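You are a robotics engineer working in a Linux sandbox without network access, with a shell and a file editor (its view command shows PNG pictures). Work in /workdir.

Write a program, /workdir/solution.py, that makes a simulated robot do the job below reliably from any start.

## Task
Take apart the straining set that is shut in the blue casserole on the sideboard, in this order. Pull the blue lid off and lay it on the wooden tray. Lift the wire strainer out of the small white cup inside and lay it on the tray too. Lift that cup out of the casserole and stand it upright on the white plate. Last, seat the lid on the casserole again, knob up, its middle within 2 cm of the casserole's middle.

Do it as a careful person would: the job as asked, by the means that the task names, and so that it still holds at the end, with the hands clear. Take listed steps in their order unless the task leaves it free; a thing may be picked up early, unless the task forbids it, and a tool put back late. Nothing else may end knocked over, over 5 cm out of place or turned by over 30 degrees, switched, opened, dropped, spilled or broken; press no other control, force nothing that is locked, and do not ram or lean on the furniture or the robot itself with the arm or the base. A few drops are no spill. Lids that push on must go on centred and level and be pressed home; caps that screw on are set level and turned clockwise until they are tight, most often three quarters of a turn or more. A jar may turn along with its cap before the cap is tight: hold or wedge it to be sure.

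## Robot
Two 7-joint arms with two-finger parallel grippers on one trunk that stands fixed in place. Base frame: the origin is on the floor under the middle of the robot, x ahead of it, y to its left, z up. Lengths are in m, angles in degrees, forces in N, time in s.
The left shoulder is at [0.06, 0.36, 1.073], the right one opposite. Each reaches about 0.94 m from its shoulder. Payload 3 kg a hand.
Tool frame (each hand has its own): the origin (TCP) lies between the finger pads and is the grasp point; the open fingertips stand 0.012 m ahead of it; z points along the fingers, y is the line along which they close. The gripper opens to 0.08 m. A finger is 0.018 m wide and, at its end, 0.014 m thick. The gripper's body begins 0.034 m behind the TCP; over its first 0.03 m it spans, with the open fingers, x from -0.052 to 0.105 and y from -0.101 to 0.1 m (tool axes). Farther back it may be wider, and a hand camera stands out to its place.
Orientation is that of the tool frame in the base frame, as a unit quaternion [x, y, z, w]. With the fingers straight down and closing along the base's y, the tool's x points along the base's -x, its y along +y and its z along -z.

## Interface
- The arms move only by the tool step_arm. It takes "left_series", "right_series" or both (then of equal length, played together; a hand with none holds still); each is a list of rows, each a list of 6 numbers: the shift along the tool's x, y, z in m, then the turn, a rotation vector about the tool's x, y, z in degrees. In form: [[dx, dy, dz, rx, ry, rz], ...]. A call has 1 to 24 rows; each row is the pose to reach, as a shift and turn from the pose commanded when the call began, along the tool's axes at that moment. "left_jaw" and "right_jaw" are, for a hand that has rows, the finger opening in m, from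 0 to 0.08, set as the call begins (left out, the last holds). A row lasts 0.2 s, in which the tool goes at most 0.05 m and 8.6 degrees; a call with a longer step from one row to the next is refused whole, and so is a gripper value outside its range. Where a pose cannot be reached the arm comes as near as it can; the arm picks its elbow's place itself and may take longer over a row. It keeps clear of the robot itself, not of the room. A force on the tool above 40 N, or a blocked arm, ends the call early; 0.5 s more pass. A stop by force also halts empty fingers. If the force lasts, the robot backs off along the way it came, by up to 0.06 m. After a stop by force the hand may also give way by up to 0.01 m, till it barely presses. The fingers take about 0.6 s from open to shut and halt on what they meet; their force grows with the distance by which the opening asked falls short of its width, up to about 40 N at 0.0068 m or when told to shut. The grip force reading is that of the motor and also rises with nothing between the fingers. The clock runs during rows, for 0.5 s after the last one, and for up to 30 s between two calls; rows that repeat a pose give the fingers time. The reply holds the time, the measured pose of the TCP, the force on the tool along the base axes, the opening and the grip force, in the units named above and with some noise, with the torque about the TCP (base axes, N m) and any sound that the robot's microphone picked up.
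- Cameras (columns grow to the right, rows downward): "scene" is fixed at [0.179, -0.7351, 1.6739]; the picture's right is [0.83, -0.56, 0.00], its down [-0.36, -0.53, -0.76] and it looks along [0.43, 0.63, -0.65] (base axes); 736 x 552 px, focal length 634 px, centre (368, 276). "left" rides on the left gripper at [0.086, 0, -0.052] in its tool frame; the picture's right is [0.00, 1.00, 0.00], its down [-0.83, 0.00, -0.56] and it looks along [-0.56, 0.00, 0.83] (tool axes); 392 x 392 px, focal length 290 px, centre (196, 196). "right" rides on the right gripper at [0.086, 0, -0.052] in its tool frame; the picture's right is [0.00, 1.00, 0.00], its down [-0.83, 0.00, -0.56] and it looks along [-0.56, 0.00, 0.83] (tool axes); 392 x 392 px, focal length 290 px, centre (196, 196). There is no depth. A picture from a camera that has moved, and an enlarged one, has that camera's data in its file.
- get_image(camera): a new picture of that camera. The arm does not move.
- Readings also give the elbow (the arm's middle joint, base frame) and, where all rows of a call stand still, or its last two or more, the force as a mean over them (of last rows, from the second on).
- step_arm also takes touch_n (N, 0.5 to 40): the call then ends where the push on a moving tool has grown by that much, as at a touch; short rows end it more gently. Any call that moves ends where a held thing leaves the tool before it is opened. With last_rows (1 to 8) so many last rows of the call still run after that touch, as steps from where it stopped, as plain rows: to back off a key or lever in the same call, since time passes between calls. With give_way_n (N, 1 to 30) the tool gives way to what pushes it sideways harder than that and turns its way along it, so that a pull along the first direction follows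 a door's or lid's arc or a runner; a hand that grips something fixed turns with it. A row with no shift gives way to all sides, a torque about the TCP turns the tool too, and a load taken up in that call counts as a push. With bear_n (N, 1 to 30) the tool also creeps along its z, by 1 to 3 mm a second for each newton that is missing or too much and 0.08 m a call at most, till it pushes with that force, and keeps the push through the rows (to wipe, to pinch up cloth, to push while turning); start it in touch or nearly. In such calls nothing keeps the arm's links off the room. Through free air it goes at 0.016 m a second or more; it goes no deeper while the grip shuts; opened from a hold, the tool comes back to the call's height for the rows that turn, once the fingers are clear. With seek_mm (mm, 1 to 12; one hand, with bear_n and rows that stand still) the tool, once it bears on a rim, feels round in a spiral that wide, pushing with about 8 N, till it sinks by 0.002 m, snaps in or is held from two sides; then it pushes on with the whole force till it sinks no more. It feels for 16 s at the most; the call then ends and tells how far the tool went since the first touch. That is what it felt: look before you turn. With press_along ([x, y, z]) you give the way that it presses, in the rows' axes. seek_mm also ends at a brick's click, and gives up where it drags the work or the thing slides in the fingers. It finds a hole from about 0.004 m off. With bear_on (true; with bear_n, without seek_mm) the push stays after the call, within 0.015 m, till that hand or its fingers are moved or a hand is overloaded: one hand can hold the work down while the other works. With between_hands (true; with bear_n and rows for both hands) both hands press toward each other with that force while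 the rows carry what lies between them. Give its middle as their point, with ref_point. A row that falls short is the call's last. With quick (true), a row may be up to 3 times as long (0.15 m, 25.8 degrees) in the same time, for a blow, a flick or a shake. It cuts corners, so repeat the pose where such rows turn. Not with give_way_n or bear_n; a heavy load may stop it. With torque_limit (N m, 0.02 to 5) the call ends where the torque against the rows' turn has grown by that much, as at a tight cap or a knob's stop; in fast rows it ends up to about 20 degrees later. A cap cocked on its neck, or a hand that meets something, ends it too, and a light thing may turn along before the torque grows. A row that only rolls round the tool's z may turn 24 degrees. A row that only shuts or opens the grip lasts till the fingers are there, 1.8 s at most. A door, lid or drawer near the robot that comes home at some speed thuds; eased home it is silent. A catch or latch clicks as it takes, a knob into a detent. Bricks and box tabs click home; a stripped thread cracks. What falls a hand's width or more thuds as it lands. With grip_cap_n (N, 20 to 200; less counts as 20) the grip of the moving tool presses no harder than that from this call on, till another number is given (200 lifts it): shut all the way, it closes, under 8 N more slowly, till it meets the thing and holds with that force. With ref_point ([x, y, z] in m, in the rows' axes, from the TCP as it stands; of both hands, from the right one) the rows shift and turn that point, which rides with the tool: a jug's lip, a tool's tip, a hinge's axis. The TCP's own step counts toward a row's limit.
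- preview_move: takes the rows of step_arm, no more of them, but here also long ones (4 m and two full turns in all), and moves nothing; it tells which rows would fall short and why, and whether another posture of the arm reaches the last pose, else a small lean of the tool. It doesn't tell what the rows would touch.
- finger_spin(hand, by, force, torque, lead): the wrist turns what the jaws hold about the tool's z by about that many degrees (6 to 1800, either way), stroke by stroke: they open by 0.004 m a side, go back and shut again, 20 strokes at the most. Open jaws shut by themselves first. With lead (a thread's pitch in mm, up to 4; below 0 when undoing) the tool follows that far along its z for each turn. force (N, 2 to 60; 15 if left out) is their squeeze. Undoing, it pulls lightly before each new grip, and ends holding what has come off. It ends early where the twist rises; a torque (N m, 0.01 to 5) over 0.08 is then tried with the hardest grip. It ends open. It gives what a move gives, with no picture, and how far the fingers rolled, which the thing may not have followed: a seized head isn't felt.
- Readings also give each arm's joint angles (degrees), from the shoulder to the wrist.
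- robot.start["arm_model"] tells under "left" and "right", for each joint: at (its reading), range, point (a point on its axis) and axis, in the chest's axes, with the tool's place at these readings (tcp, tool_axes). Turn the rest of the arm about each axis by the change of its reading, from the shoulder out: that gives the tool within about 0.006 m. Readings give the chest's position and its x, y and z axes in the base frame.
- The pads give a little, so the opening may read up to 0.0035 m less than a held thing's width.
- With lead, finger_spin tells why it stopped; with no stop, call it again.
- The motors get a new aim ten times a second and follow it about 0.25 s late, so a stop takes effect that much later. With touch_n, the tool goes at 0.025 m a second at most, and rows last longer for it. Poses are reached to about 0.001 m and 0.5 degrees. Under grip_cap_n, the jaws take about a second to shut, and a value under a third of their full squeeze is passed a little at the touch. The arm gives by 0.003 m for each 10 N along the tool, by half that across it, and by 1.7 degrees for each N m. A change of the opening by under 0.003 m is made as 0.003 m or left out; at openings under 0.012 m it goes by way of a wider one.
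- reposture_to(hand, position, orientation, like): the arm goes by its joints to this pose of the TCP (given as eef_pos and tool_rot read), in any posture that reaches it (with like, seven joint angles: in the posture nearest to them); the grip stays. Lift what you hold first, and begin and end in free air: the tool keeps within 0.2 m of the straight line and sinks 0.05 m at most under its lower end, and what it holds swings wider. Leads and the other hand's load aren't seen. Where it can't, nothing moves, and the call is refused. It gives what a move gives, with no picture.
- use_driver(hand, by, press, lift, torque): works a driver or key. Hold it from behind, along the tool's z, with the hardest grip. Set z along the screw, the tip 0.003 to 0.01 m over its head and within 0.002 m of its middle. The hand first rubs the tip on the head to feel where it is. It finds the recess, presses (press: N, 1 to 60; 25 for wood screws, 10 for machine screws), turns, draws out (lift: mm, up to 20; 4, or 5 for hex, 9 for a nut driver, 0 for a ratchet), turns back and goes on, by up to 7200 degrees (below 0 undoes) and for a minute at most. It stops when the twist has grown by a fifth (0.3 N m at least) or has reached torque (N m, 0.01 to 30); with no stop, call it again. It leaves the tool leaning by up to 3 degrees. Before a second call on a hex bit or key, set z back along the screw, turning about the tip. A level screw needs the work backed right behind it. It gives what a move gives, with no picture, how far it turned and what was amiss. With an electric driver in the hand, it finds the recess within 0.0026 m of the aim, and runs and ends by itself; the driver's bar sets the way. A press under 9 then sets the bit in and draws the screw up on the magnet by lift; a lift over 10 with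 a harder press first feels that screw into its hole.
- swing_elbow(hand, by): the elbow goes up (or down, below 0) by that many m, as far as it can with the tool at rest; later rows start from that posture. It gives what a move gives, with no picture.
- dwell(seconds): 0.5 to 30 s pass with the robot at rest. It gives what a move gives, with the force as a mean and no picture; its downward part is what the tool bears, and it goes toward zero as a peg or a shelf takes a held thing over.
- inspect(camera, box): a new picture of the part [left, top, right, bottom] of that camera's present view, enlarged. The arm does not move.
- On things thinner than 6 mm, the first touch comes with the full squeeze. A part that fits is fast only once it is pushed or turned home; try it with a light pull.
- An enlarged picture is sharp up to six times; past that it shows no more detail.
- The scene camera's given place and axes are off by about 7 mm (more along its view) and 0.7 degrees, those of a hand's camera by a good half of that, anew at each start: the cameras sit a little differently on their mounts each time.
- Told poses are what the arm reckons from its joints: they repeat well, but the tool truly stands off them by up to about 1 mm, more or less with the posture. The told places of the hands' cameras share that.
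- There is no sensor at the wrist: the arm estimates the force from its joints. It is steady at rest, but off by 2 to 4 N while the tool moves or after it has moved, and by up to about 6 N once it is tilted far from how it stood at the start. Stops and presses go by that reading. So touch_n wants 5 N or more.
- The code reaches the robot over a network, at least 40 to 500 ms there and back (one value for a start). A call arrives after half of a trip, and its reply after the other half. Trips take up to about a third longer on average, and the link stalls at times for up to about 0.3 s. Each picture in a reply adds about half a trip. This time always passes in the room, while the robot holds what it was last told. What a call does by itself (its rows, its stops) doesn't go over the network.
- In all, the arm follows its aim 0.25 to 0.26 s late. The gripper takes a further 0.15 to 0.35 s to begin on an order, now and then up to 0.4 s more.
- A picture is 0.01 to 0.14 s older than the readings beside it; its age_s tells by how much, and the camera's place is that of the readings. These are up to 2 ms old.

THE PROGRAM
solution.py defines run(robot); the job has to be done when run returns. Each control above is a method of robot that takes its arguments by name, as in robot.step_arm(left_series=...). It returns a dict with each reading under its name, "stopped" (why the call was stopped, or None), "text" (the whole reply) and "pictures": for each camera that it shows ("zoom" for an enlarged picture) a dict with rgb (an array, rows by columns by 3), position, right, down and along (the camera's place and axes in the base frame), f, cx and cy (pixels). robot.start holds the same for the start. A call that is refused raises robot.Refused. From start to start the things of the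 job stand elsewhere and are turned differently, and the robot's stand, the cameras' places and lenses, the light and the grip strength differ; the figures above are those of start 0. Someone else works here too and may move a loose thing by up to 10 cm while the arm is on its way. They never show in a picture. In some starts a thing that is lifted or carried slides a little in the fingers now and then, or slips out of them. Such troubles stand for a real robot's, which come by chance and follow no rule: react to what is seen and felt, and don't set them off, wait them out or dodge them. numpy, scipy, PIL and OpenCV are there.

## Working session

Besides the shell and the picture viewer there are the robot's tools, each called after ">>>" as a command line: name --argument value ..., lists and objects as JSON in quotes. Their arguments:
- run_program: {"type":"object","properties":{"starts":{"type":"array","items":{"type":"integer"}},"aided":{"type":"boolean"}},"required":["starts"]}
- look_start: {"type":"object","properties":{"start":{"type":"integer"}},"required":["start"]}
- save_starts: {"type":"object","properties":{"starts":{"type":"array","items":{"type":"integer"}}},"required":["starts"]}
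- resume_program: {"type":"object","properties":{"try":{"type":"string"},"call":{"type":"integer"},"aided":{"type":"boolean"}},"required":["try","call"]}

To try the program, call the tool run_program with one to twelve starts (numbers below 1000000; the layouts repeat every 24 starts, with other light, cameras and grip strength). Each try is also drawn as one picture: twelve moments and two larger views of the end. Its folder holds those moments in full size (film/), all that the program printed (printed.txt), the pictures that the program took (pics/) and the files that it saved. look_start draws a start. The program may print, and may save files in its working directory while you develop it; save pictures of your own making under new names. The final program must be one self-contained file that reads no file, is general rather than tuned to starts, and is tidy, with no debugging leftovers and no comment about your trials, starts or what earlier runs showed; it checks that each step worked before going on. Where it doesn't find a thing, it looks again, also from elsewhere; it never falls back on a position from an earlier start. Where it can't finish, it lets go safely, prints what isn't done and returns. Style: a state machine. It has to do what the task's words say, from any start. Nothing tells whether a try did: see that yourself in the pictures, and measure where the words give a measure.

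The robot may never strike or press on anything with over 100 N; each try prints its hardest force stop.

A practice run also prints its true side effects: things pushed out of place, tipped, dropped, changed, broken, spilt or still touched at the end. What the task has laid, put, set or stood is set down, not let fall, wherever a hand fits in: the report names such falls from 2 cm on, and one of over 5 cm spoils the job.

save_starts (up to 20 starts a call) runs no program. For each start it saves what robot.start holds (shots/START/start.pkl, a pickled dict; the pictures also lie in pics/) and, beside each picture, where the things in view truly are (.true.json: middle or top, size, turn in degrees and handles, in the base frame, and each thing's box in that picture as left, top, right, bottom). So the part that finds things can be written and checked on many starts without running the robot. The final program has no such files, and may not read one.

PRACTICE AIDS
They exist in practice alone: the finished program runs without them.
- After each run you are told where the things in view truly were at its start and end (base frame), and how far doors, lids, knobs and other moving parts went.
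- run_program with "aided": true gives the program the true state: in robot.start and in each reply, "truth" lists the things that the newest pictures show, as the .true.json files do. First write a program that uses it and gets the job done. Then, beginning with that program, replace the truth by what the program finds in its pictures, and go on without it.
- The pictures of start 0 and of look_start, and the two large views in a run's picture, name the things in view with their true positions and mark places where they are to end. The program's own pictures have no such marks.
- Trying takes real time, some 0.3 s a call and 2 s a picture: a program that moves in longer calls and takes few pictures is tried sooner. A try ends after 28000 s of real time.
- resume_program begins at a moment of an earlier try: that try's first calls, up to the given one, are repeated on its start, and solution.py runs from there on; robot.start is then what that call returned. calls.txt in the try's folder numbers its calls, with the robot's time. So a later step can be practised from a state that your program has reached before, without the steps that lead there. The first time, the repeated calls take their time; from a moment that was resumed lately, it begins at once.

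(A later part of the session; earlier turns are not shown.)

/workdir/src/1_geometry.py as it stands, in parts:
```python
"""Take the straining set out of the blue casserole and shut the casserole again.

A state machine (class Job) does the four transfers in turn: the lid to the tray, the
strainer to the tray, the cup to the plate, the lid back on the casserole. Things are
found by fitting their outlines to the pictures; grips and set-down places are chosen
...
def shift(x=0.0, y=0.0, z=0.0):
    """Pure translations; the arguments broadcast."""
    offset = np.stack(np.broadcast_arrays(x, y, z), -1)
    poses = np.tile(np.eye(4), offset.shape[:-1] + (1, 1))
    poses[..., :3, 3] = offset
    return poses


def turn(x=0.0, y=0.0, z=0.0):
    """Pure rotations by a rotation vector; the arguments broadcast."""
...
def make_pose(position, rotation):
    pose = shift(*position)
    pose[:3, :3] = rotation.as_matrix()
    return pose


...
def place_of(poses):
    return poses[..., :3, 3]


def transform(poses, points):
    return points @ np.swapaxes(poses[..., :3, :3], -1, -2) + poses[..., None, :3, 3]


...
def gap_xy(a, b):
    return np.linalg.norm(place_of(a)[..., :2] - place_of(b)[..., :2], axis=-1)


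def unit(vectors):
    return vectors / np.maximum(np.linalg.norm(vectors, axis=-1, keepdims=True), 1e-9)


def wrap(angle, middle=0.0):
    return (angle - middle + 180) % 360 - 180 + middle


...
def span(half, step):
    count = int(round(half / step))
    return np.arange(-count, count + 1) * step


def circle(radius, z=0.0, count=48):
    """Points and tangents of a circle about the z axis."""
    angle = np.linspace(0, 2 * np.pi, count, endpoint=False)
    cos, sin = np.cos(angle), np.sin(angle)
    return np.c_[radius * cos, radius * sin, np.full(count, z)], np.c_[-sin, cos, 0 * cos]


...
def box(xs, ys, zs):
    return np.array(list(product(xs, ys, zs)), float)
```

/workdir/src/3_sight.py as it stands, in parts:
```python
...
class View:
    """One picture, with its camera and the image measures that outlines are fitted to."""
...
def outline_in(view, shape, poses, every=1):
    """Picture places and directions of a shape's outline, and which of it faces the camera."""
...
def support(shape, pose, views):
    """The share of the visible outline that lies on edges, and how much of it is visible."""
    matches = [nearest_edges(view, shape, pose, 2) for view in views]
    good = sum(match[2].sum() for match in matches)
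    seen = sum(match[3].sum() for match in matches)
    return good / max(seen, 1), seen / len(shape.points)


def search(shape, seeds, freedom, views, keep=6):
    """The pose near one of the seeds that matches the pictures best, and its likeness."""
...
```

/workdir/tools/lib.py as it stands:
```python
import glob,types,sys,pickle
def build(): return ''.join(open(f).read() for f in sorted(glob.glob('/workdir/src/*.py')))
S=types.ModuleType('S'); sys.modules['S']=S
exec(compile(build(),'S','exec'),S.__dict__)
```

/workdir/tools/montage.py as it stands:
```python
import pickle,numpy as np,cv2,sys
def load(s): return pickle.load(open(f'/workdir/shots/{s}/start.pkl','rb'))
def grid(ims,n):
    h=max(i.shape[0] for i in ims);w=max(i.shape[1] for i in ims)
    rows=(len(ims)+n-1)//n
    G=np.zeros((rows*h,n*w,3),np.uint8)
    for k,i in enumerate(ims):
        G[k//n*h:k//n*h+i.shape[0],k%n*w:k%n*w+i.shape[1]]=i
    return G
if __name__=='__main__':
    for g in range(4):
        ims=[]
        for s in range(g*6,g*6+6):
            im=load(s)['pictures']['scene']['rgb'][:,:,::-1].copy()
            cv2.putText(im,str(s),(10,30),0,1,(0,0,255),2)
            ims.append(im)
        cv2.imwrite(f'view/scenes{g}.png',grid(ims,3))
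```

View /workdir/view/m.png

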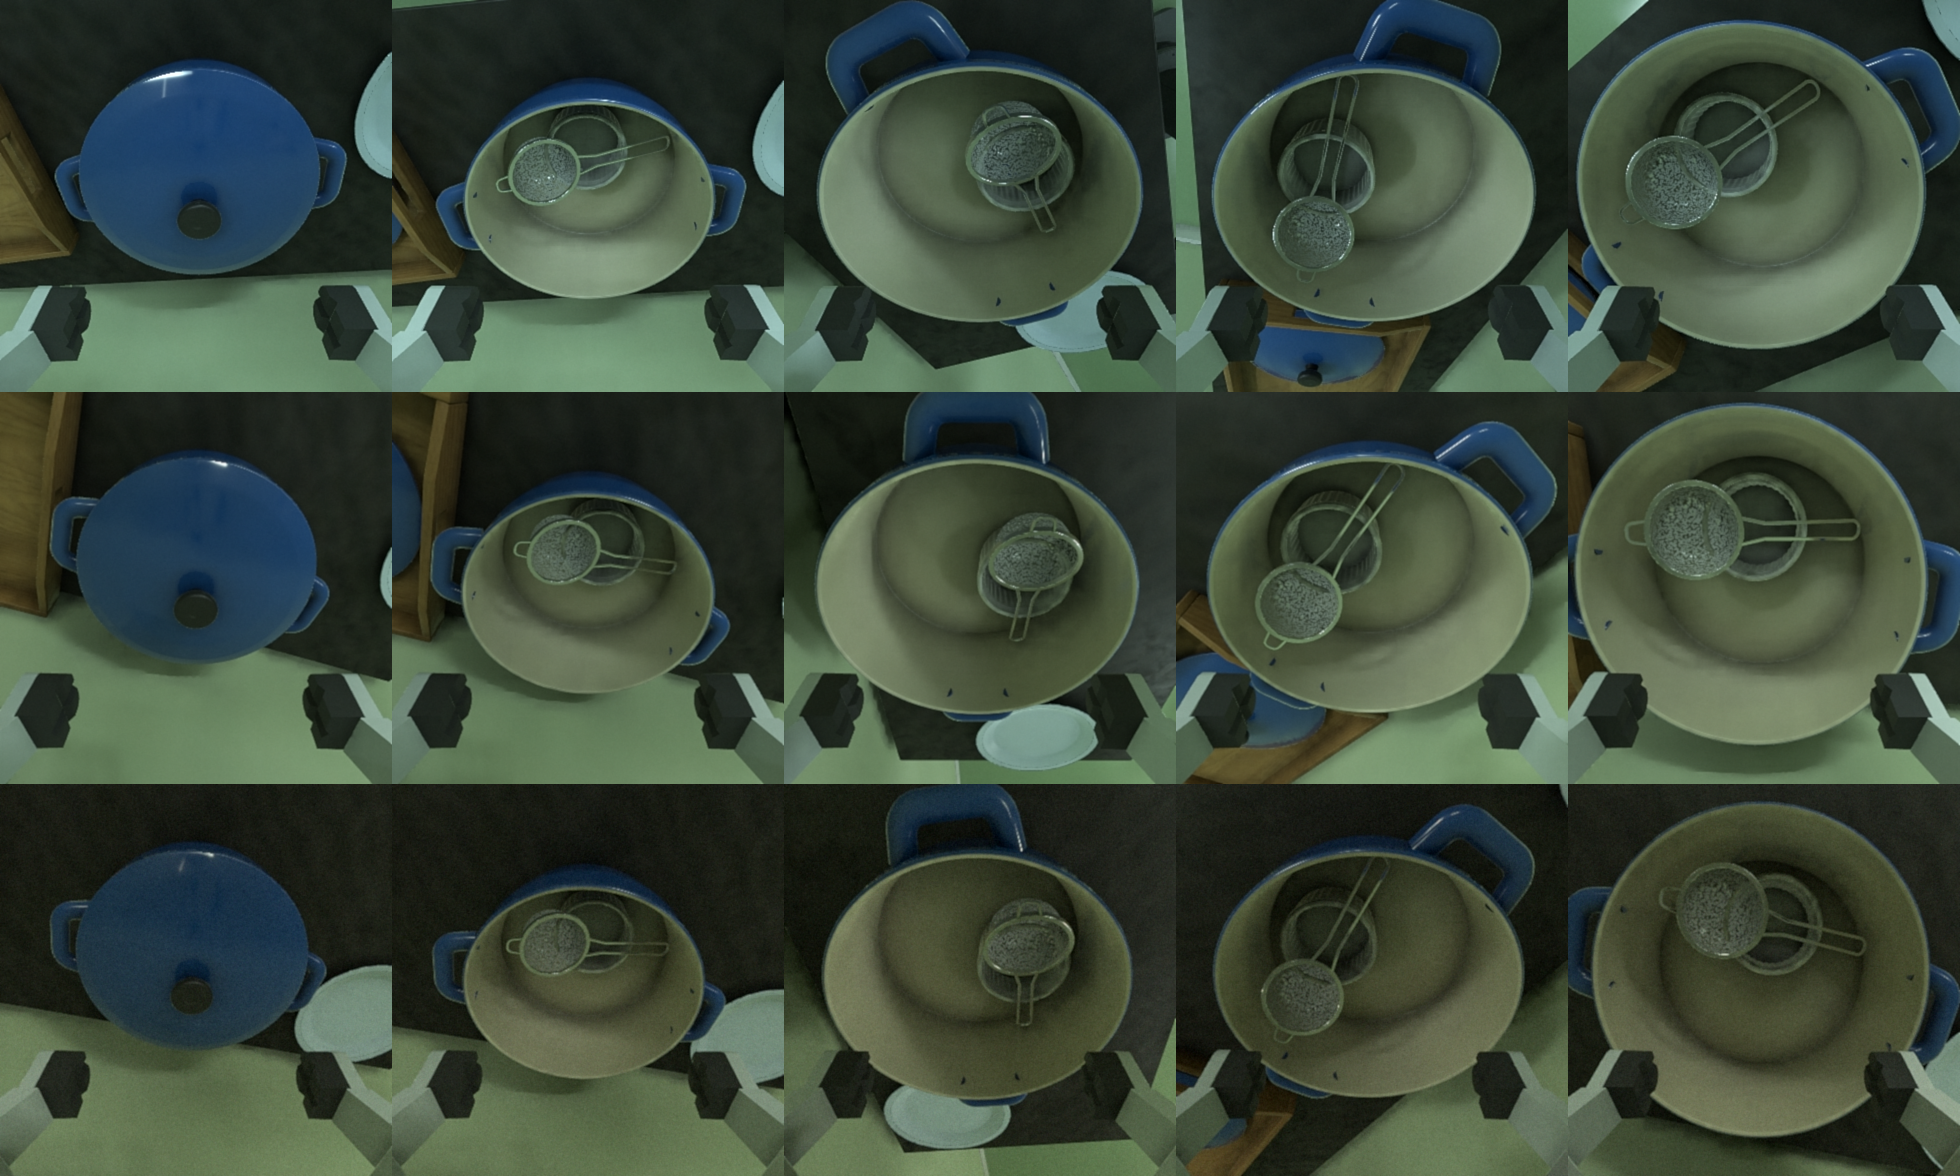

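View /workdir/view/scenes0.png

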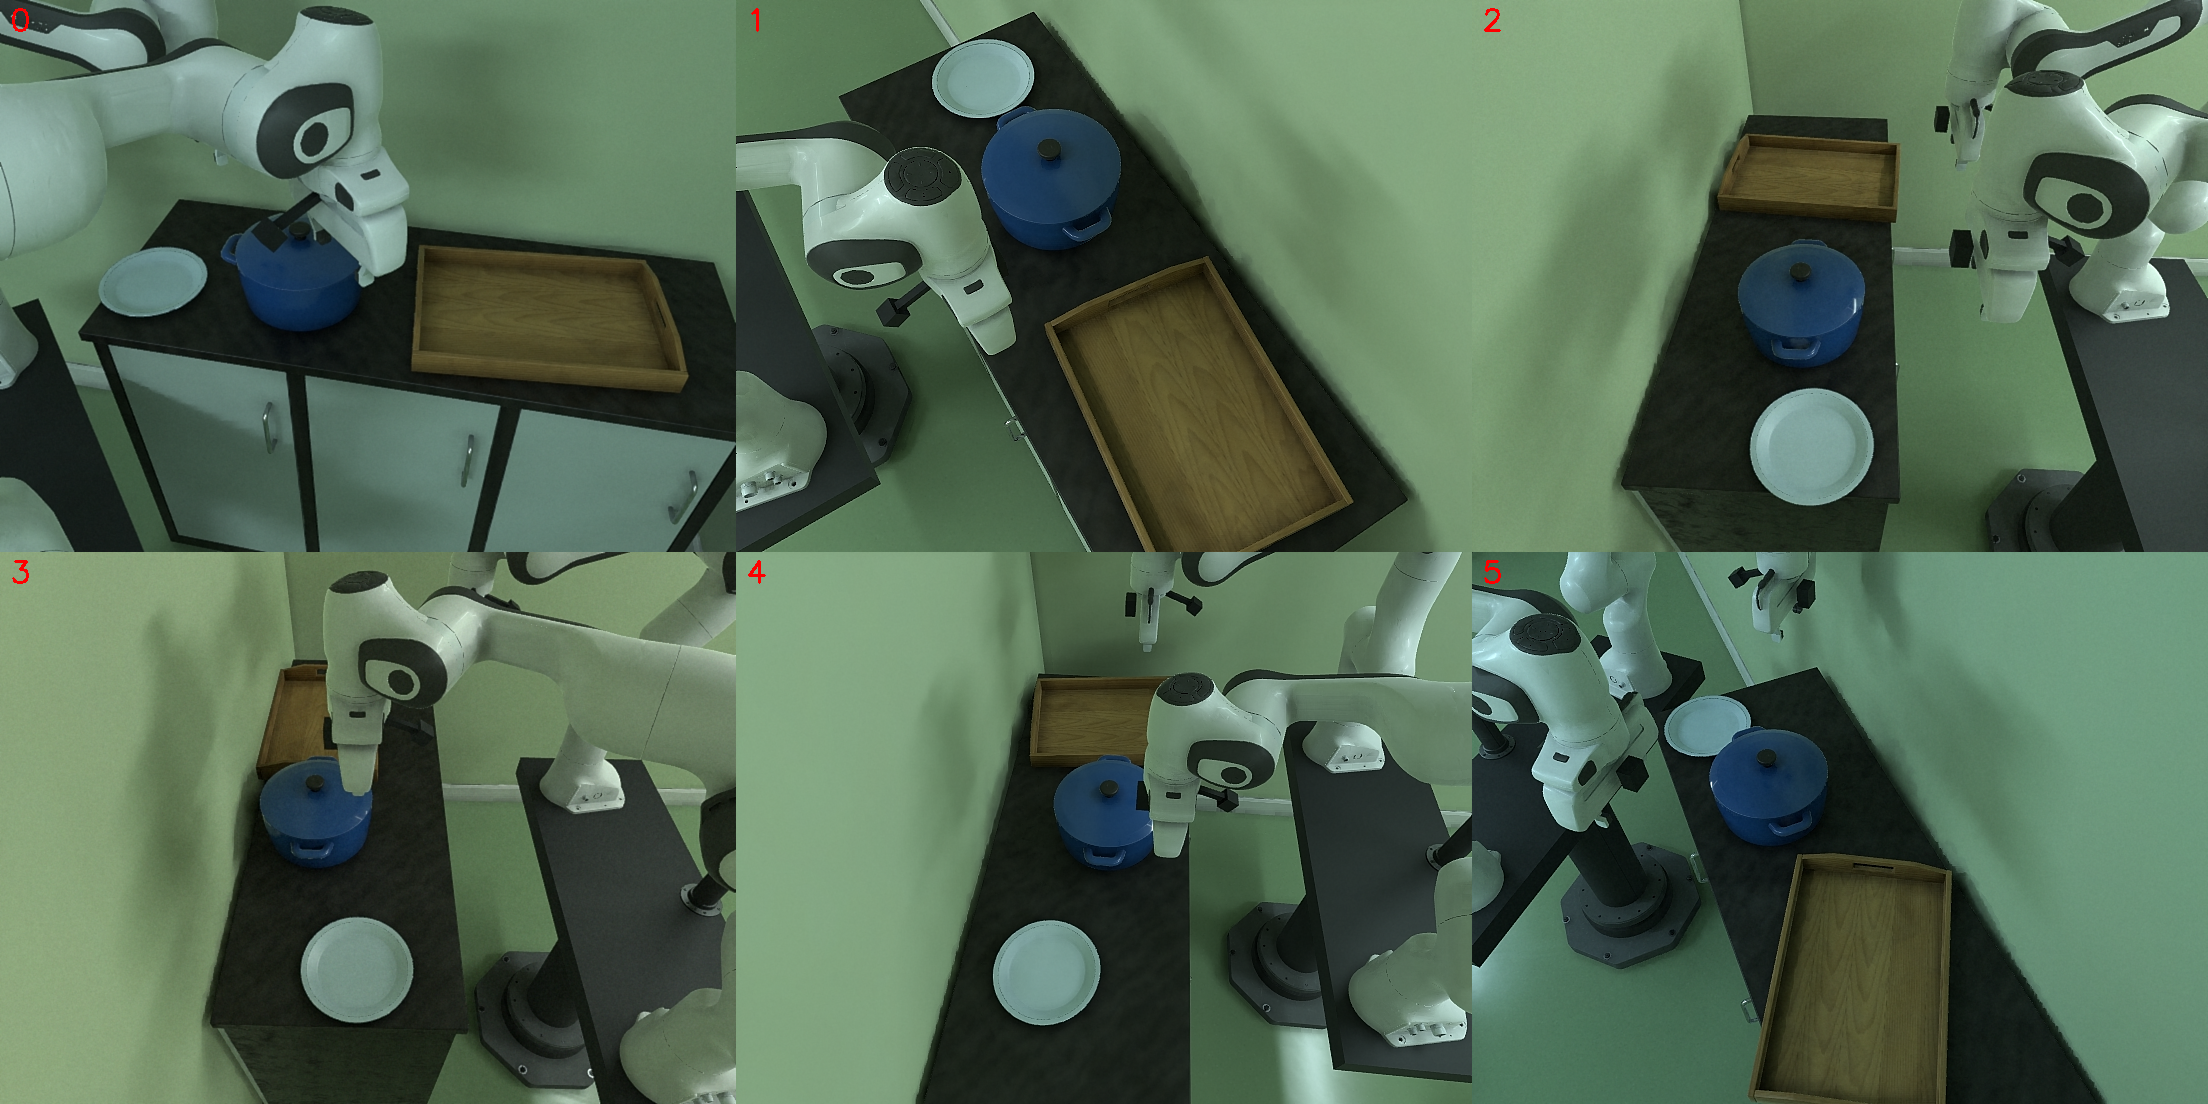

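```bash
cd /workdir && cat > tools/draw.py <<'E'
import cv2,numpy as np
from lib import S
def draw(view,items,k=2):
    im=cv2.resize(np.ascontiguousarray((255*(view.rgb/255)**0.7).astype(np.uint8)[:,:,::-1]),None,fx=k,fy=k,interpolation=cv2.INTER_CUBIC)
    fr=cv2.resize(view.free,None,fx=k,fy=k)
    im[fr<0.5]=(im[fr<0.5]*0.5+np.array([40,0,40])).astype(np.uint8)
    for name,pose,col in items:
        pl,al,fa=S.outline_in(view,S.SHAPES[name],pose)
        for p in pl[fa]:
            if abs(p).max()<3000: cv2.circle(im,(int((p[0]+.5)*k),int((p[1]+.5)*k)),1,col,-1)
    return im
E
cat > tools/t_inside.py <<'E'
import sys,time,pickle; sys.path.insert(0,'tools')
from lib import S; from S import *
from draw import draw
from montage import grid as G
def ld(s,t): return pickle.load(open(f'runs/004_start{s}/{t}.pkl','rb'))
ims=[]
for s in (0,1,2,3,4,5,7,8,9,10,20,21):
    M={c:np.eye(4) for c in('scene','left','right')}
    t0=time.time()
    T={t['name']:t for k in ('l0','i0','i3') for t in ld(s,k)['truth']}
    c=np.array(T['casserole']['centre'])
    V=[View('right',ld(s,k)['pic'],M) for k in('l0','l1','l2')]
    x,y=grid(span(.12,.012),span(.12,.012))
    fr=np.array([.012,.012,0,0,0,0])
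    p,sc=search(SHAPES['lid'],shift(c[0]+x+.02,c[1]+y-.01,TOP+POT_RIM+LID_SEATED),fr,V)
    p,=fit([(SHAPES['lid'],p,[.01,.01,0,0,0,0],V)],camera='right',reaches=(6,4,2.5,2))
    o='lid %4.1f %4.1f sc %.2f sup %.2f'%(*(place_of(p)-c)[:2]*1e3,sc,support(SHAPES['lid'],p,V)[0])
    V=[View('right',ld(s,k)['pic'],M) for k in('i0','i1','i2','i3')]
    V=V[:3]
    pot,sc=search(SHAPES['casserole'],shift(c[0]+x+.02,c[1]+y-.01,TOP+POT_RIM),fr,V)
    pot,=fit([(SHAPES['casserole'],pot,[.01,.01,.003,0,0,0],V)])
    o+=' pot %4.1f %4.1f %.4f sc %.2f sup %.2f'%(*(place_of(pot)-c)[:2]*1e3,pot[2,3],sc,support(SHAPES['casserole'],pot,V)[0])
    x,y=grid(span(.07,.005),span(.07,.005)); ok=np.hypot(x,y)<.072
    cup,sc=search(SHAPES['cup'],shift(pot[0,3]+x[ok],pot[1,3]+y[ok],TOP+POT_FLOOR+CUP_HEIGHT),np.array([.004,.004,0,0,0,0]),V)
    cup,=fit([(SHAPES['cup'],cup,[.004,.004,.003,0,0,0],V)])
    o+=' cup %4.1f %4.1f %.4f sc %.2f sup %.2f'%(*(place_of(cup)-T['ramekin']['centre'])[:2]*1e3,cup[2,3],sc,support(SHAPES['cup'],cup,V)[0])
    x,y,z,yaw=grid(span(.06,.008),span(.06,.008),[.0,.012,.024,.036],np.arange(0,360,8.))
    seeds=shift(cup[0,3]+x,cup[1,3]+y,cup[2,3]+z)@turn(z=yaw)@turn(y=z*21/.036)
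    tip=transform(seeds,np.array([[.14,0,0],[-.046,0,0]]))
    ok=np.linalg.norm(tip[...,:2]-pot[:2,3],axis=-1).max(1)<.12
    t1=time.time()
    st,sc=search(SHAPES['strainer'],seeds[ok],np.array([.004,.004,.005,5,5,4]),V)
    st,=fit([(SHAPES['strainer'],st,[.004,.004,.005,5,5,4],V)])
    e=Rotation.from_matrix(st[:3,:3]).as_euler('ZYX',degrees=True)
    o+=' str n=%d %.1fs off %.4f z %.4f ypr %5.1f %4.1f %4.1f sc %.2f sup %.2f'%(ok.sum(),time.time()-t1,gap_xy(st,cup),st[2,3],wrap(e[0]-T['tea strainer']['yaw']-180),e[1],e[2],sc,support(SHAPES['strainer'],st,V)[0])
    print(s,o,'%.1fs'%(time.time()-t0))
    if s in(0,7,20): ims+=[draw(v,[('casserole',pot,(0,0,255)),('cup',cup,(0,255,255)),('strainer',st,(255,0,255))]) for v in V]
cv2.imwrite('view/m.png',G(ims,3))
E
python3 tools/t_inside.py
```

```text
0 lid  1.4 -0.3 sc 1.60 sup 0.98 pot  0.8 -0.8 0.9321 sc 0.79 sup 0.87 cup  0.6 -1.2 0.8739 sc 0.47 sup 0.65 str n=9872 0.3s off 0.0388 z 0.9054 ypr   0.2 21.6 -5.3 sc 1.06 sup 0.79 1.1s
1 lid -0.0  0.4 sc 1.25 sup 0.98 pot -0.6  0.7 0.9318 sc 0.70 sup 0.88 cup -0.9  0.2 0.8726 sc 0.41 sup 0.67 str n=10376 0.3s off 0.0403 z 0.9049 ypr   0.5 20.7 -3.4 sc 1.02 sup 0.81 1.1s
2 lid -0.3 -0.8 sc 1.55 sup 0.98 pot -0.9 -0.6 0.9320 sc 0.76 sup 0.86 cup -1.2 -1.3 0.8723 sc 0.50 sup 0.67 str n=10360 0.3s off 0.0397 z 0.9059 ypr   0.7 21.8 -7.9 sc 1.08 sup 0.78 1.1s
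3 lid -0.5  0.5 sc 1.53 sup 0.99 pot -0.6  1.1 0.9327 sc 0.75 sup 0.89 cup -1.4  0.8 0.8732 sc 0.44 sup 0.65 str n=10309 0.3s off 0.0408 z 0.9064 ypr   1.0 21.1 -4.5 sc 1.09 sup 0.77 1.1s
4 lid -0.2  0.5 sc 1.43 sup 0.98 pot  0.1  0.6 0.9312 sc 0.79 sup 0.88 cup -0.7 -0.6 0.8728 sc 0.52 sup 0.74 str n=10321 0.3s off 0.0381 z 0.9055 ypr   0.3 21.7  0.5 sc 1.11 sup 0.86 1.1s
5 lid  0.8  1.1 sc 1.53 sup 0.98 pot  0.7  0.7 0.9318 sc 0.73 sup 0.87 cup  1.2 -0.4 0.8735 sc 0.50 sup 0.71 str n=9887 0.3s off 0.0402 z 0.9065 ypr   0.3 21.7 -5.8 sc 0.99 sup 0.77 1.1s
7 lid  0.2 -0.9 sc 1.03 sup 0.98 pot -0.6 -1.2 0.9324 sc 0.64 sup 0.86 cup -1.3 -1.6 0.8729 sc 0.36 sup 0.62 str n=10318 0.3s off 0.0399 z 0.9062 ypr   0.5 21.4 -4.0 sc 0.66 sup 0.78 1.1s
8 lid  0.2  0.3 sc 1.49 sup 0.98 pot -0.6  0.5 0.9317 sc 0.80 sup 0.84 cup -0.2 -0.5 0.8729 sc 0.49 sup 0.74 str n=10456 0.3s off 0.0390 z 0.9049 ypr   0.8 21.4 -3.2 sc 1.06 sup 0.84 1.1s
9 lid  0.3  0.4 sc 1.38 sup 0.99 pot  0.3  0.8 0.9315 sc 0.75 sup 0.89 cup -0.2  0.1 0.8727 sc 0.43 sup 0.66 str n=10342 0.3s off 0.0383 z 0.9052 ypr  -0.5 21.7 -5.8 sc 0.90 sup 0.79 1.1s
10 lid  0.4  0.3 sc 1.33 sup 0.98 pot -0.6  0.2 0.9319 sc 0.67 sup 0.88 cup -0.6  0.5 0.8713 sc 0.45 sup 0.63 str n=10409 0.3s off 0.0403 z 0.9062 ypr   0.1 21.9 -6.1 sc 1.04 sup 0.77 1.1s
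20 lid  0.3  1.6 sc 1.25 sup 0.99 pot  0.1  1.1 0.9315 sc 0.73 sup 0.86 cup  0.3  0.7 0.8729 sc 0.45 sup 0.65 str n=9834 0.3s off 0.0395 z 0.9044 ypr  -0.1 20.5 -2.4 sc 0.94 sup 0.78 1.1s
21 lid -1.0  0.8 sc 1.47 sup 0.97 pot -1.4  0.4 0.9319 sc 0.76 sup 0.87 cup -1.4  0.4 0.8732 sc 0.48 sup 0.69 str n=9844 0.3s off 0.0391 z 0.9043 ypr   0.5 21.4 -5.2 sc 0.89 sup 0.78 1.1s
```

View /workdir/view/m.png

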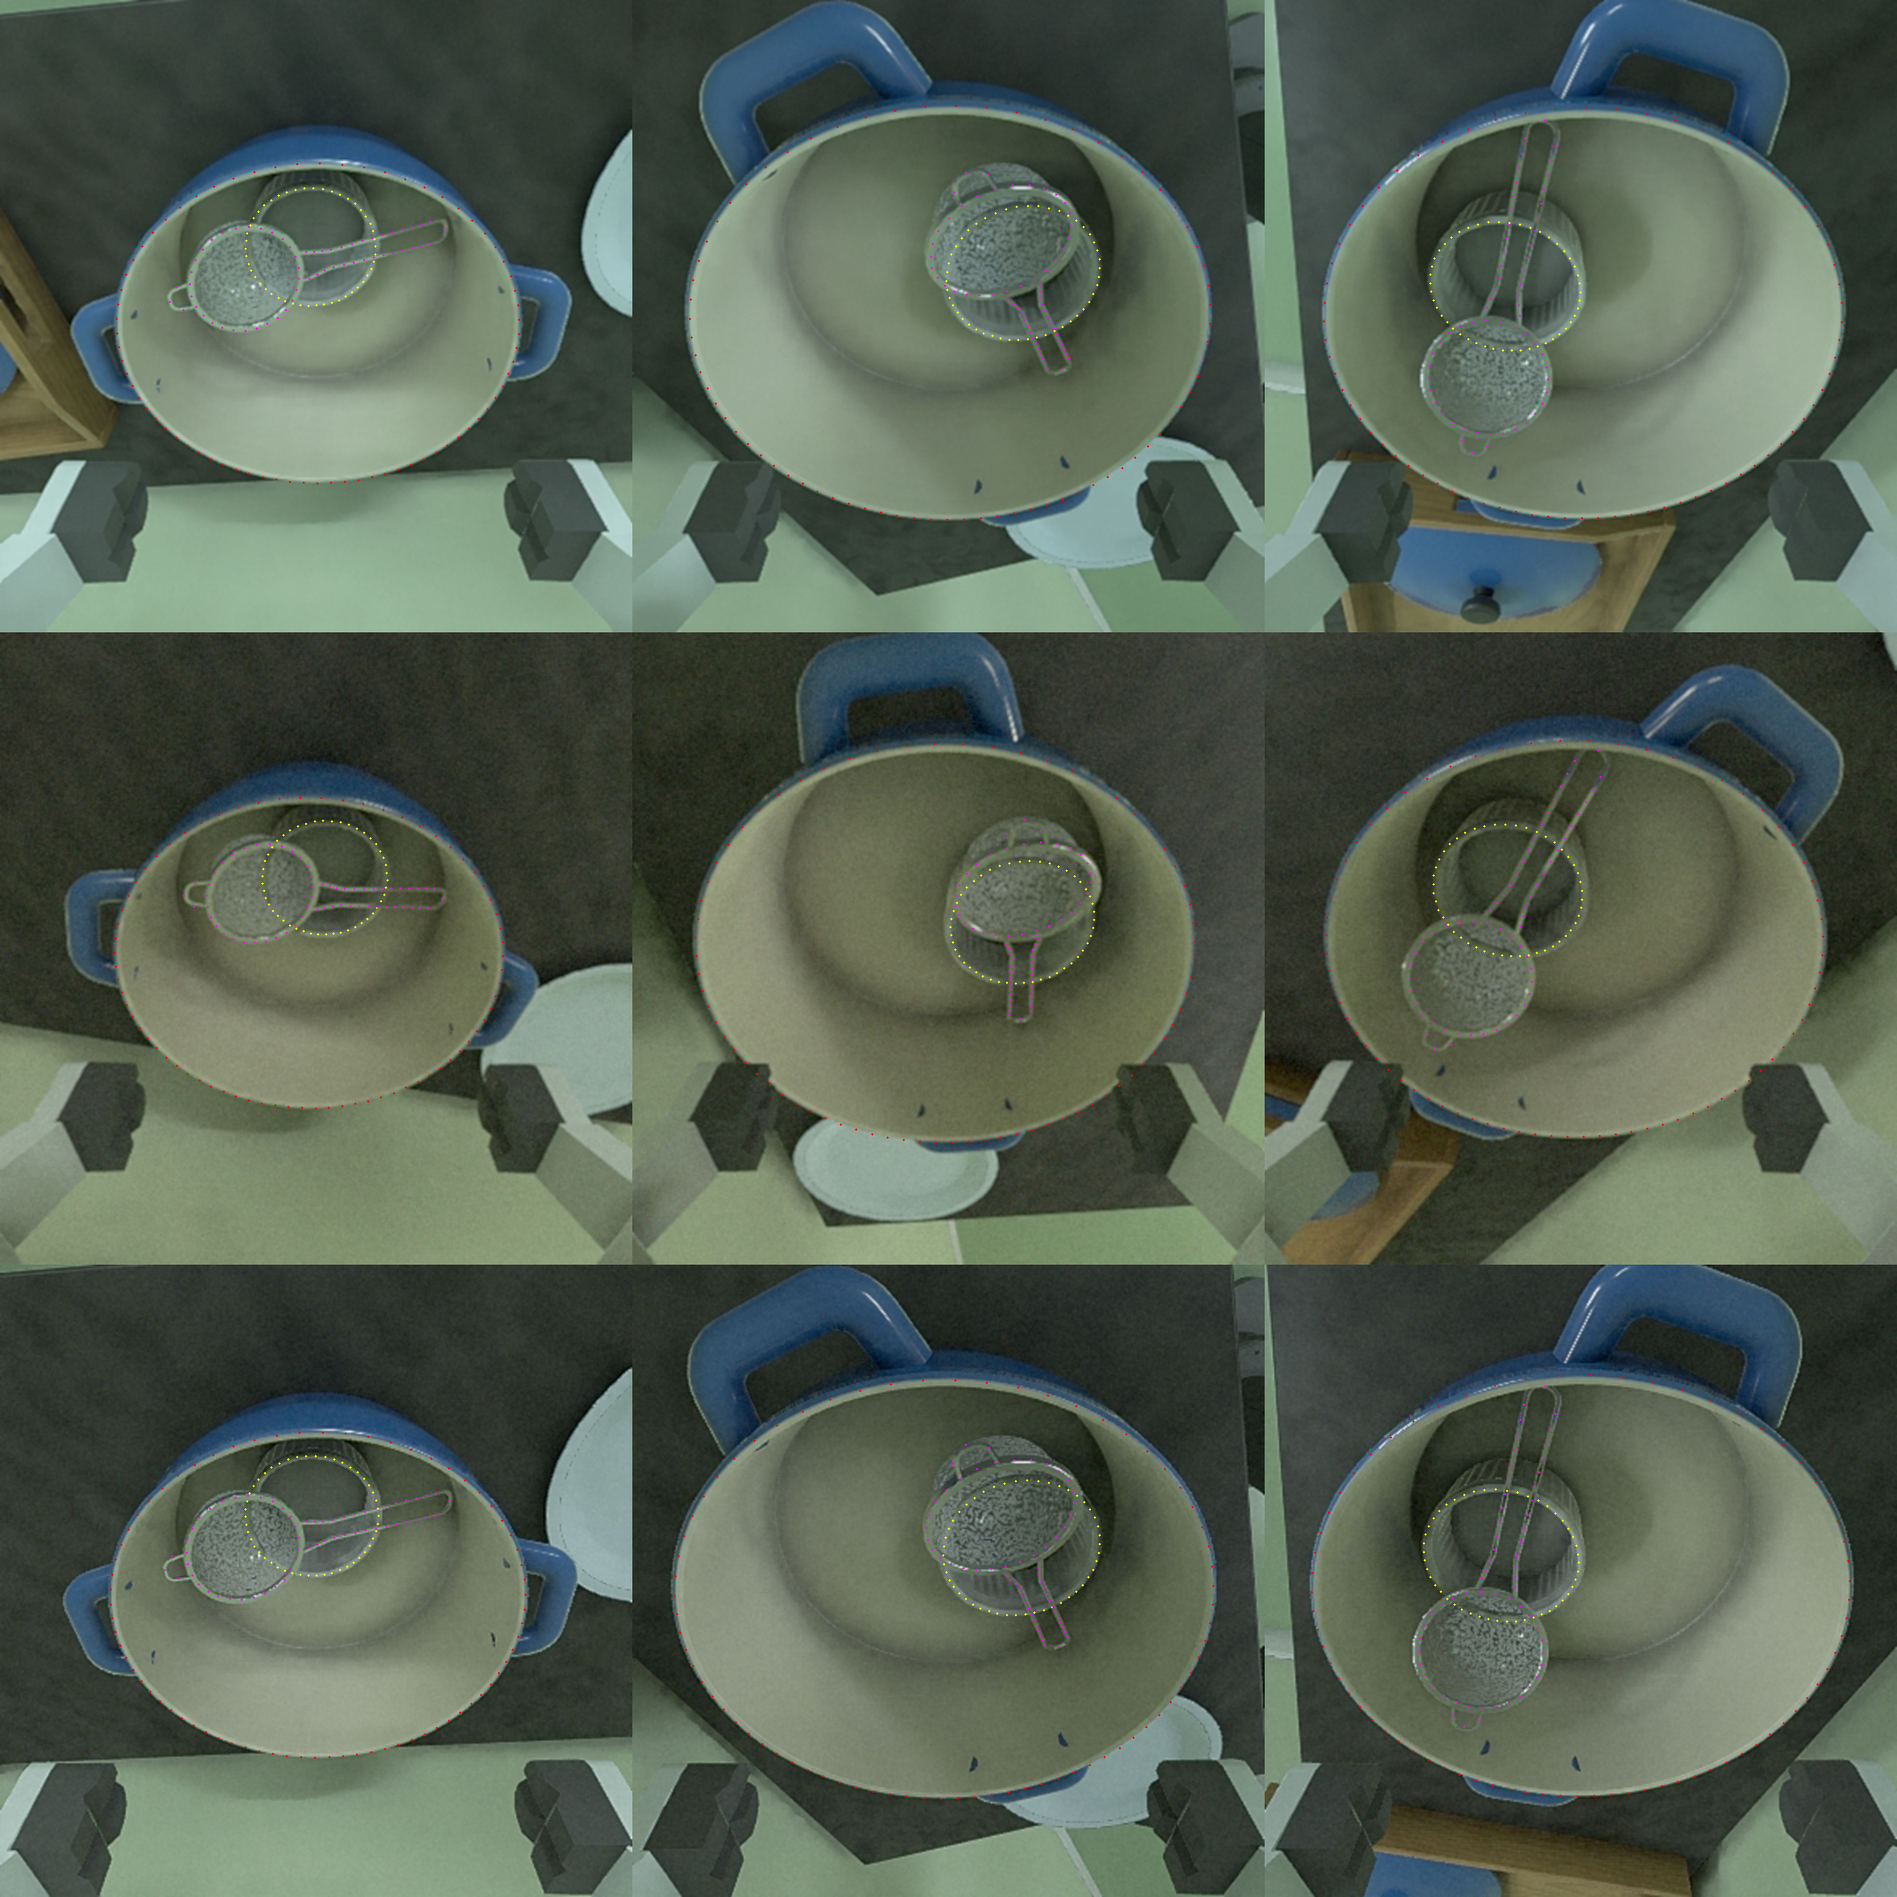

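```bash
cd /workdir && cat > src/4_hand.py <<'E'
# ------------------------------------------------------------------- hand and arm

SIDE = {"left": 1, "right": -1}
OTHER = {"left": "right", "right": "left"}
DOWN = turn(y=180)                                  # a tool with its fingers straight down
CAMERA = shift(0.086, 0, -0.052) @ turn(y=-34)      # on the tool; z is the line of sight
UPPER_ARM, FOREARM, FOREARM_BEND = 0.3266, 0.3928, 12.1
WRIST_BACK, WRIST_ASIDE = 0.207, 0.088

PALM = np.r_[box((-0.02, 0.02), np.linspace(-0.101, 0.101, 17), [-0.034]),
             box((-0.028, 0.028), (-0.102, 0.102), (-0.06, -0.085, -0.11)),
             box((-0.052, -0.035), (-0.013, 0.013), [-0.045]),
             box([-0.052], (-0.013, 0.013), (-0.064, -0.082))]
LENS = np.array([(x, y, z) for y in (-0.013, 0.013) for x, z in
                 ((0.077, -0.061), (0.096, -0.047), (0.103, -0.057), (0.111, -0.067))])
CUFF = np.r_[circle(0.05, -0.11, 8)[0], circle(0.06, -0.17, 8)[0], circle(0.06, -0.29, 8)[0]]


def finger(side, opening):
    """Points on one finger, in the tool's frame."""
    points = np.r_[box((-0.009, 0, 0.009), (0, 0.007, 0.014), [0.012]),
                   box((-0.009, 0.009), [0.016], [-0.006]),
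                   box((-0.011, 0.011), (0, 0.026), (-0.024, -0.034))]
    return (points + (0, opening / 2, 0)) * (1, side, 1)


def shoulder_of(hand):
    return np.array([0.06, 0.36 * SIDE[hand], 1.073])


def bearing_of(hand, points):
    """Direction from the shoulder, seen from above."""
    offset = points - shoulder_of(hand)
    return np.degrees(np.arctan2(offset[..., 1], offset[..., 0]))


def posture(hand, tools):
    """For tool poses, with the elbow up: the wrist's place, the last joint's angle, and
    how much reach is to spare (joint limits count too, at 2 mm a degree)."""
    axis, up = tools[..., :3, 2], np.array([0, 0, 1.0])
    flange = place_of(tools) - WRIST_BACK * axis - shoulder_of(hand)
    forearm = outward = unit(flange * (1, 1, 0))
    for _ in range(4):
        aside = unit(forearm - dot(forearm, axis)[..., None] * axis)
        wrist = flange - WRIST_ASIDE * aside
        length = np.linalg.norm(wrist, axis=-1)
        cosine = (FOREARM ** 2 + length ** 2 - UPPER_ARM ** 2) / (2 * FOREARM * length)
        slope = (np.arcsin(wrist[..., 2] / length) - np.arccos(cosine.clip(-1, 1))
                 - np.radians(FOREARM_BEND))[..., None]
        forearm = np.cos(slope) * unit(wrist * (1, 1, 0)) + np.sin(slope) * up
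    bend = np.degrees(np.arccos(dot(forearm, axis).clip(-1, 1))) * np.sign(dot(aside, outward))
    twist = np.degrees(np.arctan2(-dot(aside, tools[..., :3, 1]), -dot(aside, tools[..., :3, 0])))
    twist = wrap(SIDE[hand] * twist, -45)
    spare = np.min([UPPER_ARM + FOREARM - 0.003 - length, length - 0.245,
                    0.002 * (bend - 12), 0.002 * (152 - abs(twist + 45))], axis=0)
    return wrist + shoulder_of(hand), twist, spare
E
python3 - <<'E'
import re
s=open('/workdir/src/1_geometry.py').read()
s=s.replace('''def unit(vectors):''','''def dot(a, b):
    return (a * b).sum(-1)


def unit(vectors):''')
open('/workdir/src/1_geometry.py','w').write(s)
E
cat > tools/t_arm.py <<'E'
import sys,pickle,glob; sys.path.insert(0,'tools')
from lib import S; from S import *
d=pickle.load(open('shots/0/start.pkl','rb'))
for h in SIDE: print(h,[(j['range'],j['point']) for j in d['arm_model'][h]['joints']] if 'joints' in d['arm_model'][h] else d['arm_model'][h])
print({k:v for k,v in d.items() if 'allow' in k})
for s in (0,3,21):
  for t in ('l0','l1','l2','k1','t0','i1','i3'):
    st=pickle.load(open(f'runs/004_start{s}/{t}.pkl','rb'))['state']
    for h in (('right','left') if t=='l0' else ('right',)):
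        P=make_pose(st[h+'_eef_pos'],Rotation.from_quat(st[h+'_tool_rot']))
        w,tw,sp=posture(h,P)
        print(s,t,h,st[h+'_joint angles'],'twist %.1f spare %.3f'%(tw,sp),'elbow-wrist %.3f'%np.linalg.norm(w-st[h+'_elbow']))
E
python3 tools/t_arm.py
```

```text
left {'at': [9.92, -17.19, 8.97, 126.23, 2.82, 70.8, 17.59], 'range': [[-164.0, 164.0], [-99.0, 99.0], [-164.0, 164.0], [6.0, 174.0], [-164.0, 164.0], [-33.0, 179.0], [-209.0, 119.0]], 'point': [[0.06, 0.36, 0.0], [0.06, 0.36, 0.0], [-0.032, 0.3761, 0.3019], [0.0425, 0.35, 0.326], [0.4128, 0.2284, 0.2774], [0.4128, 0.2284, 0.2774], [0.4967, 0.2019, 0.1704]], 'axis': [[0.0, 0.0, -1.0], [0.1723, 0.985, 0.0], [0.291, -0.0509, -0.9554], [0.317, 0.9473, 0.0461], [-0.9002, 0.2852, 0.3292], [0.3019, 0.9533, -0.0004], [0.0004, 0.0003, 1.0]], 'slides': [False, False, False, False, False, False, False], 'tcp': [0.4966, 0.2018, 0.0704], 'tool_axes': [[-1.0, -0.0003, 0.0004], [-0.0003, 1.0, -0.0003], [-0.0004, -0.0003, -1.0]]}
right {'at': [6.96, -19.03, 9.04, 120.99, 3.06, 77.76, 14.98], 'range': [[-164.0, 164.0], [-99.0, 99.0], [-164.0, 164.0], [6.0, 174.0], [-164.0, 164.0], [-33.0, 179.0], [-209.0, 119.0]], 'point': [[0.06, -0.36, 0.0], [0.06, -0.36, 0.0], [-0.0423, -0.3725, 0.2987], [0.0326, -0.3503, 0.3253], [0.4111, -0.2452, 0.3249], [0.4111, -0.2452, 0.3249], [0.4962, -0.2225, 0.2181]], 'axis': [[0.0, 0.0, 1.0], [-0.1212, 0.9926, 0.0], [-0.3236, -0.0395, 0.9454], [-0.2672, 0.9623, -0.0512], [0.9448, 0.2511, -0.2107], [-0.2567, 0.9665, 0.001], [0.001, 0.0013, -1.0]], 'slides': [False, False, False, False, False, False, False], 'tcp': [0.4963, -0.2224, 0.1181], 'tool_axes': [[-1.0, 0.0018, -0.001], [0.0018, 1.0, 0.0013], [0.001, 0.0013, -1.0]]}
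{}
0 l0 right [22.3, 16.6, 21.5, 88.2, -6.5, 76.9, 4.0] twist 0.1 spare 0.097 elbow-wrist 0.393
0 l0 left [-0.5, -56.4, -11.4, 141.2, -9.5, 94.6, -7.6] twist -20.5 spare 0.147 elbow-wrist 0.395
0 l1 right [15.2, 26.2, 26.1, 75.4, -11.3, 80.7, -60.4] twist -66.5 spare 0.061 elbow-wrist 0.393
0 l2 right [36.7, 25.3, 13.2, 74.5, -5.7, 80.8, 69.6] twist 66.6 spare 0.058 elbow-wrist 0.393
0 k1 right [23.6, 23.9, 18.5, 103.3, -13.7, 29.6, 9.0] twist 0.3 spare 0.034 elbow-wrist 0.393
0 t0 right [8.7, 37.8, 8.6, 65.2, -5.5, 77.5, 2.6] twist 0.1 spare 0.037 elbow-wrist 0.393
0 i1 right [16.1, 31.9, 26.3, 79.5, -14.5, 72.2, -67.5] twist -75.1 spare 0.072 elbow-wrist 0.392
0 i3 right [38.3, 59.2, 10.2, 28.0, -4.0, 107.9, 32.2] twist 30.3 spare -0.003 elbow-wrist 0.393
3 l0 right [13.6, 11.6, 7.0, 94.0, -1.6, 74.8, 1.2] twist 0.2 spare 0.116 elbow-wrist 0.393
3 l0 left [6.2, -57.6, -15.1, 141.0, -12.7, 95.6, -3.3] twist -20.7 spare 0.147 elbow-wrist 0.397
3 l1 right [5.3, 20.7, 10.4, 81.1, -3.3, 78.5, -64.3] twist -66.4 spare 0.076 elbow-wrist 0.393
3 l2 right [24.9, 20.2, 1.4, 81.7, -0.8, 78.1, 66.7] twist 66.4 spare 0.077 elbow-wrist 0.393
3 k1 right [14.3, 31.0, 7.3, 82.2, -3.7, 67.3, 2.2] twist 0.0 spare 0.079 elbow-wrist 0.393
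3 t0 right [-3.2, 6.1, -3.7, 112.2, 0.7, 61.6, -0.4] twist -0.1 spare 0.099 elbow-wrist 0.392
3 i1 right [3.2, 26.1, 14.4, 85.9, -6.8, 69.0, -71.3] twist -75.1 spare 0.090 elbow-wrist 0.393
3 i3 right [19.1, 62.4, 4.4, 21.7, -0.1, 114.2, 21.4] twist 20.4 spare -0.002 elbow-wrist 0.392
21 l0 right [17.2, 7.2, 21.6, 100.1, -2.6, 73.2, 1.8] twist -0.0 spare 0.122 elbow-wrist 0.393
21 l0 left [-2.4, -56.1, -10.4, 141.3, -8.7, 94.3, -8.9] twist -20.5 spare 0.147 elbow-wrist 0.395
21 l1 right [11.4, 15.8, 23.1, 89.4, -6.4, 76.3, -62.6] twist -66.5 spare 0.101 elbow-wrist 0.393
21 l2 right [29.8, 15.2, 16.3, 89.5, -4.3, 75.7, 69.3] twist 66.7 spare 0.081 elbow-wrist 0.393
21 k1 right [19.6, 16.3, 18.5, 114.4, -11.5, 25.5, 8.4] twist 1.1 spare 0.026 elbow-wrist 0.392
21 t0 right [11.2, 57.9, 1.7, 31.4, -1.3, 88.4, 0.5] twist 0.1 spare -0.002 elbow-wrist 0.393
21 i1 right [17.6, 21.1, 17.2, 93.7, -6.6, 66.3, -71.4] twist -75.6 spare 0.108 elbow-wrist 0.393
21 i3 right [35.3, 61.0, 9.0, 24.5, -6.0, 117.9, 7.5] twist 5.8 spare -0.003 elbow-wrist 0.393
```

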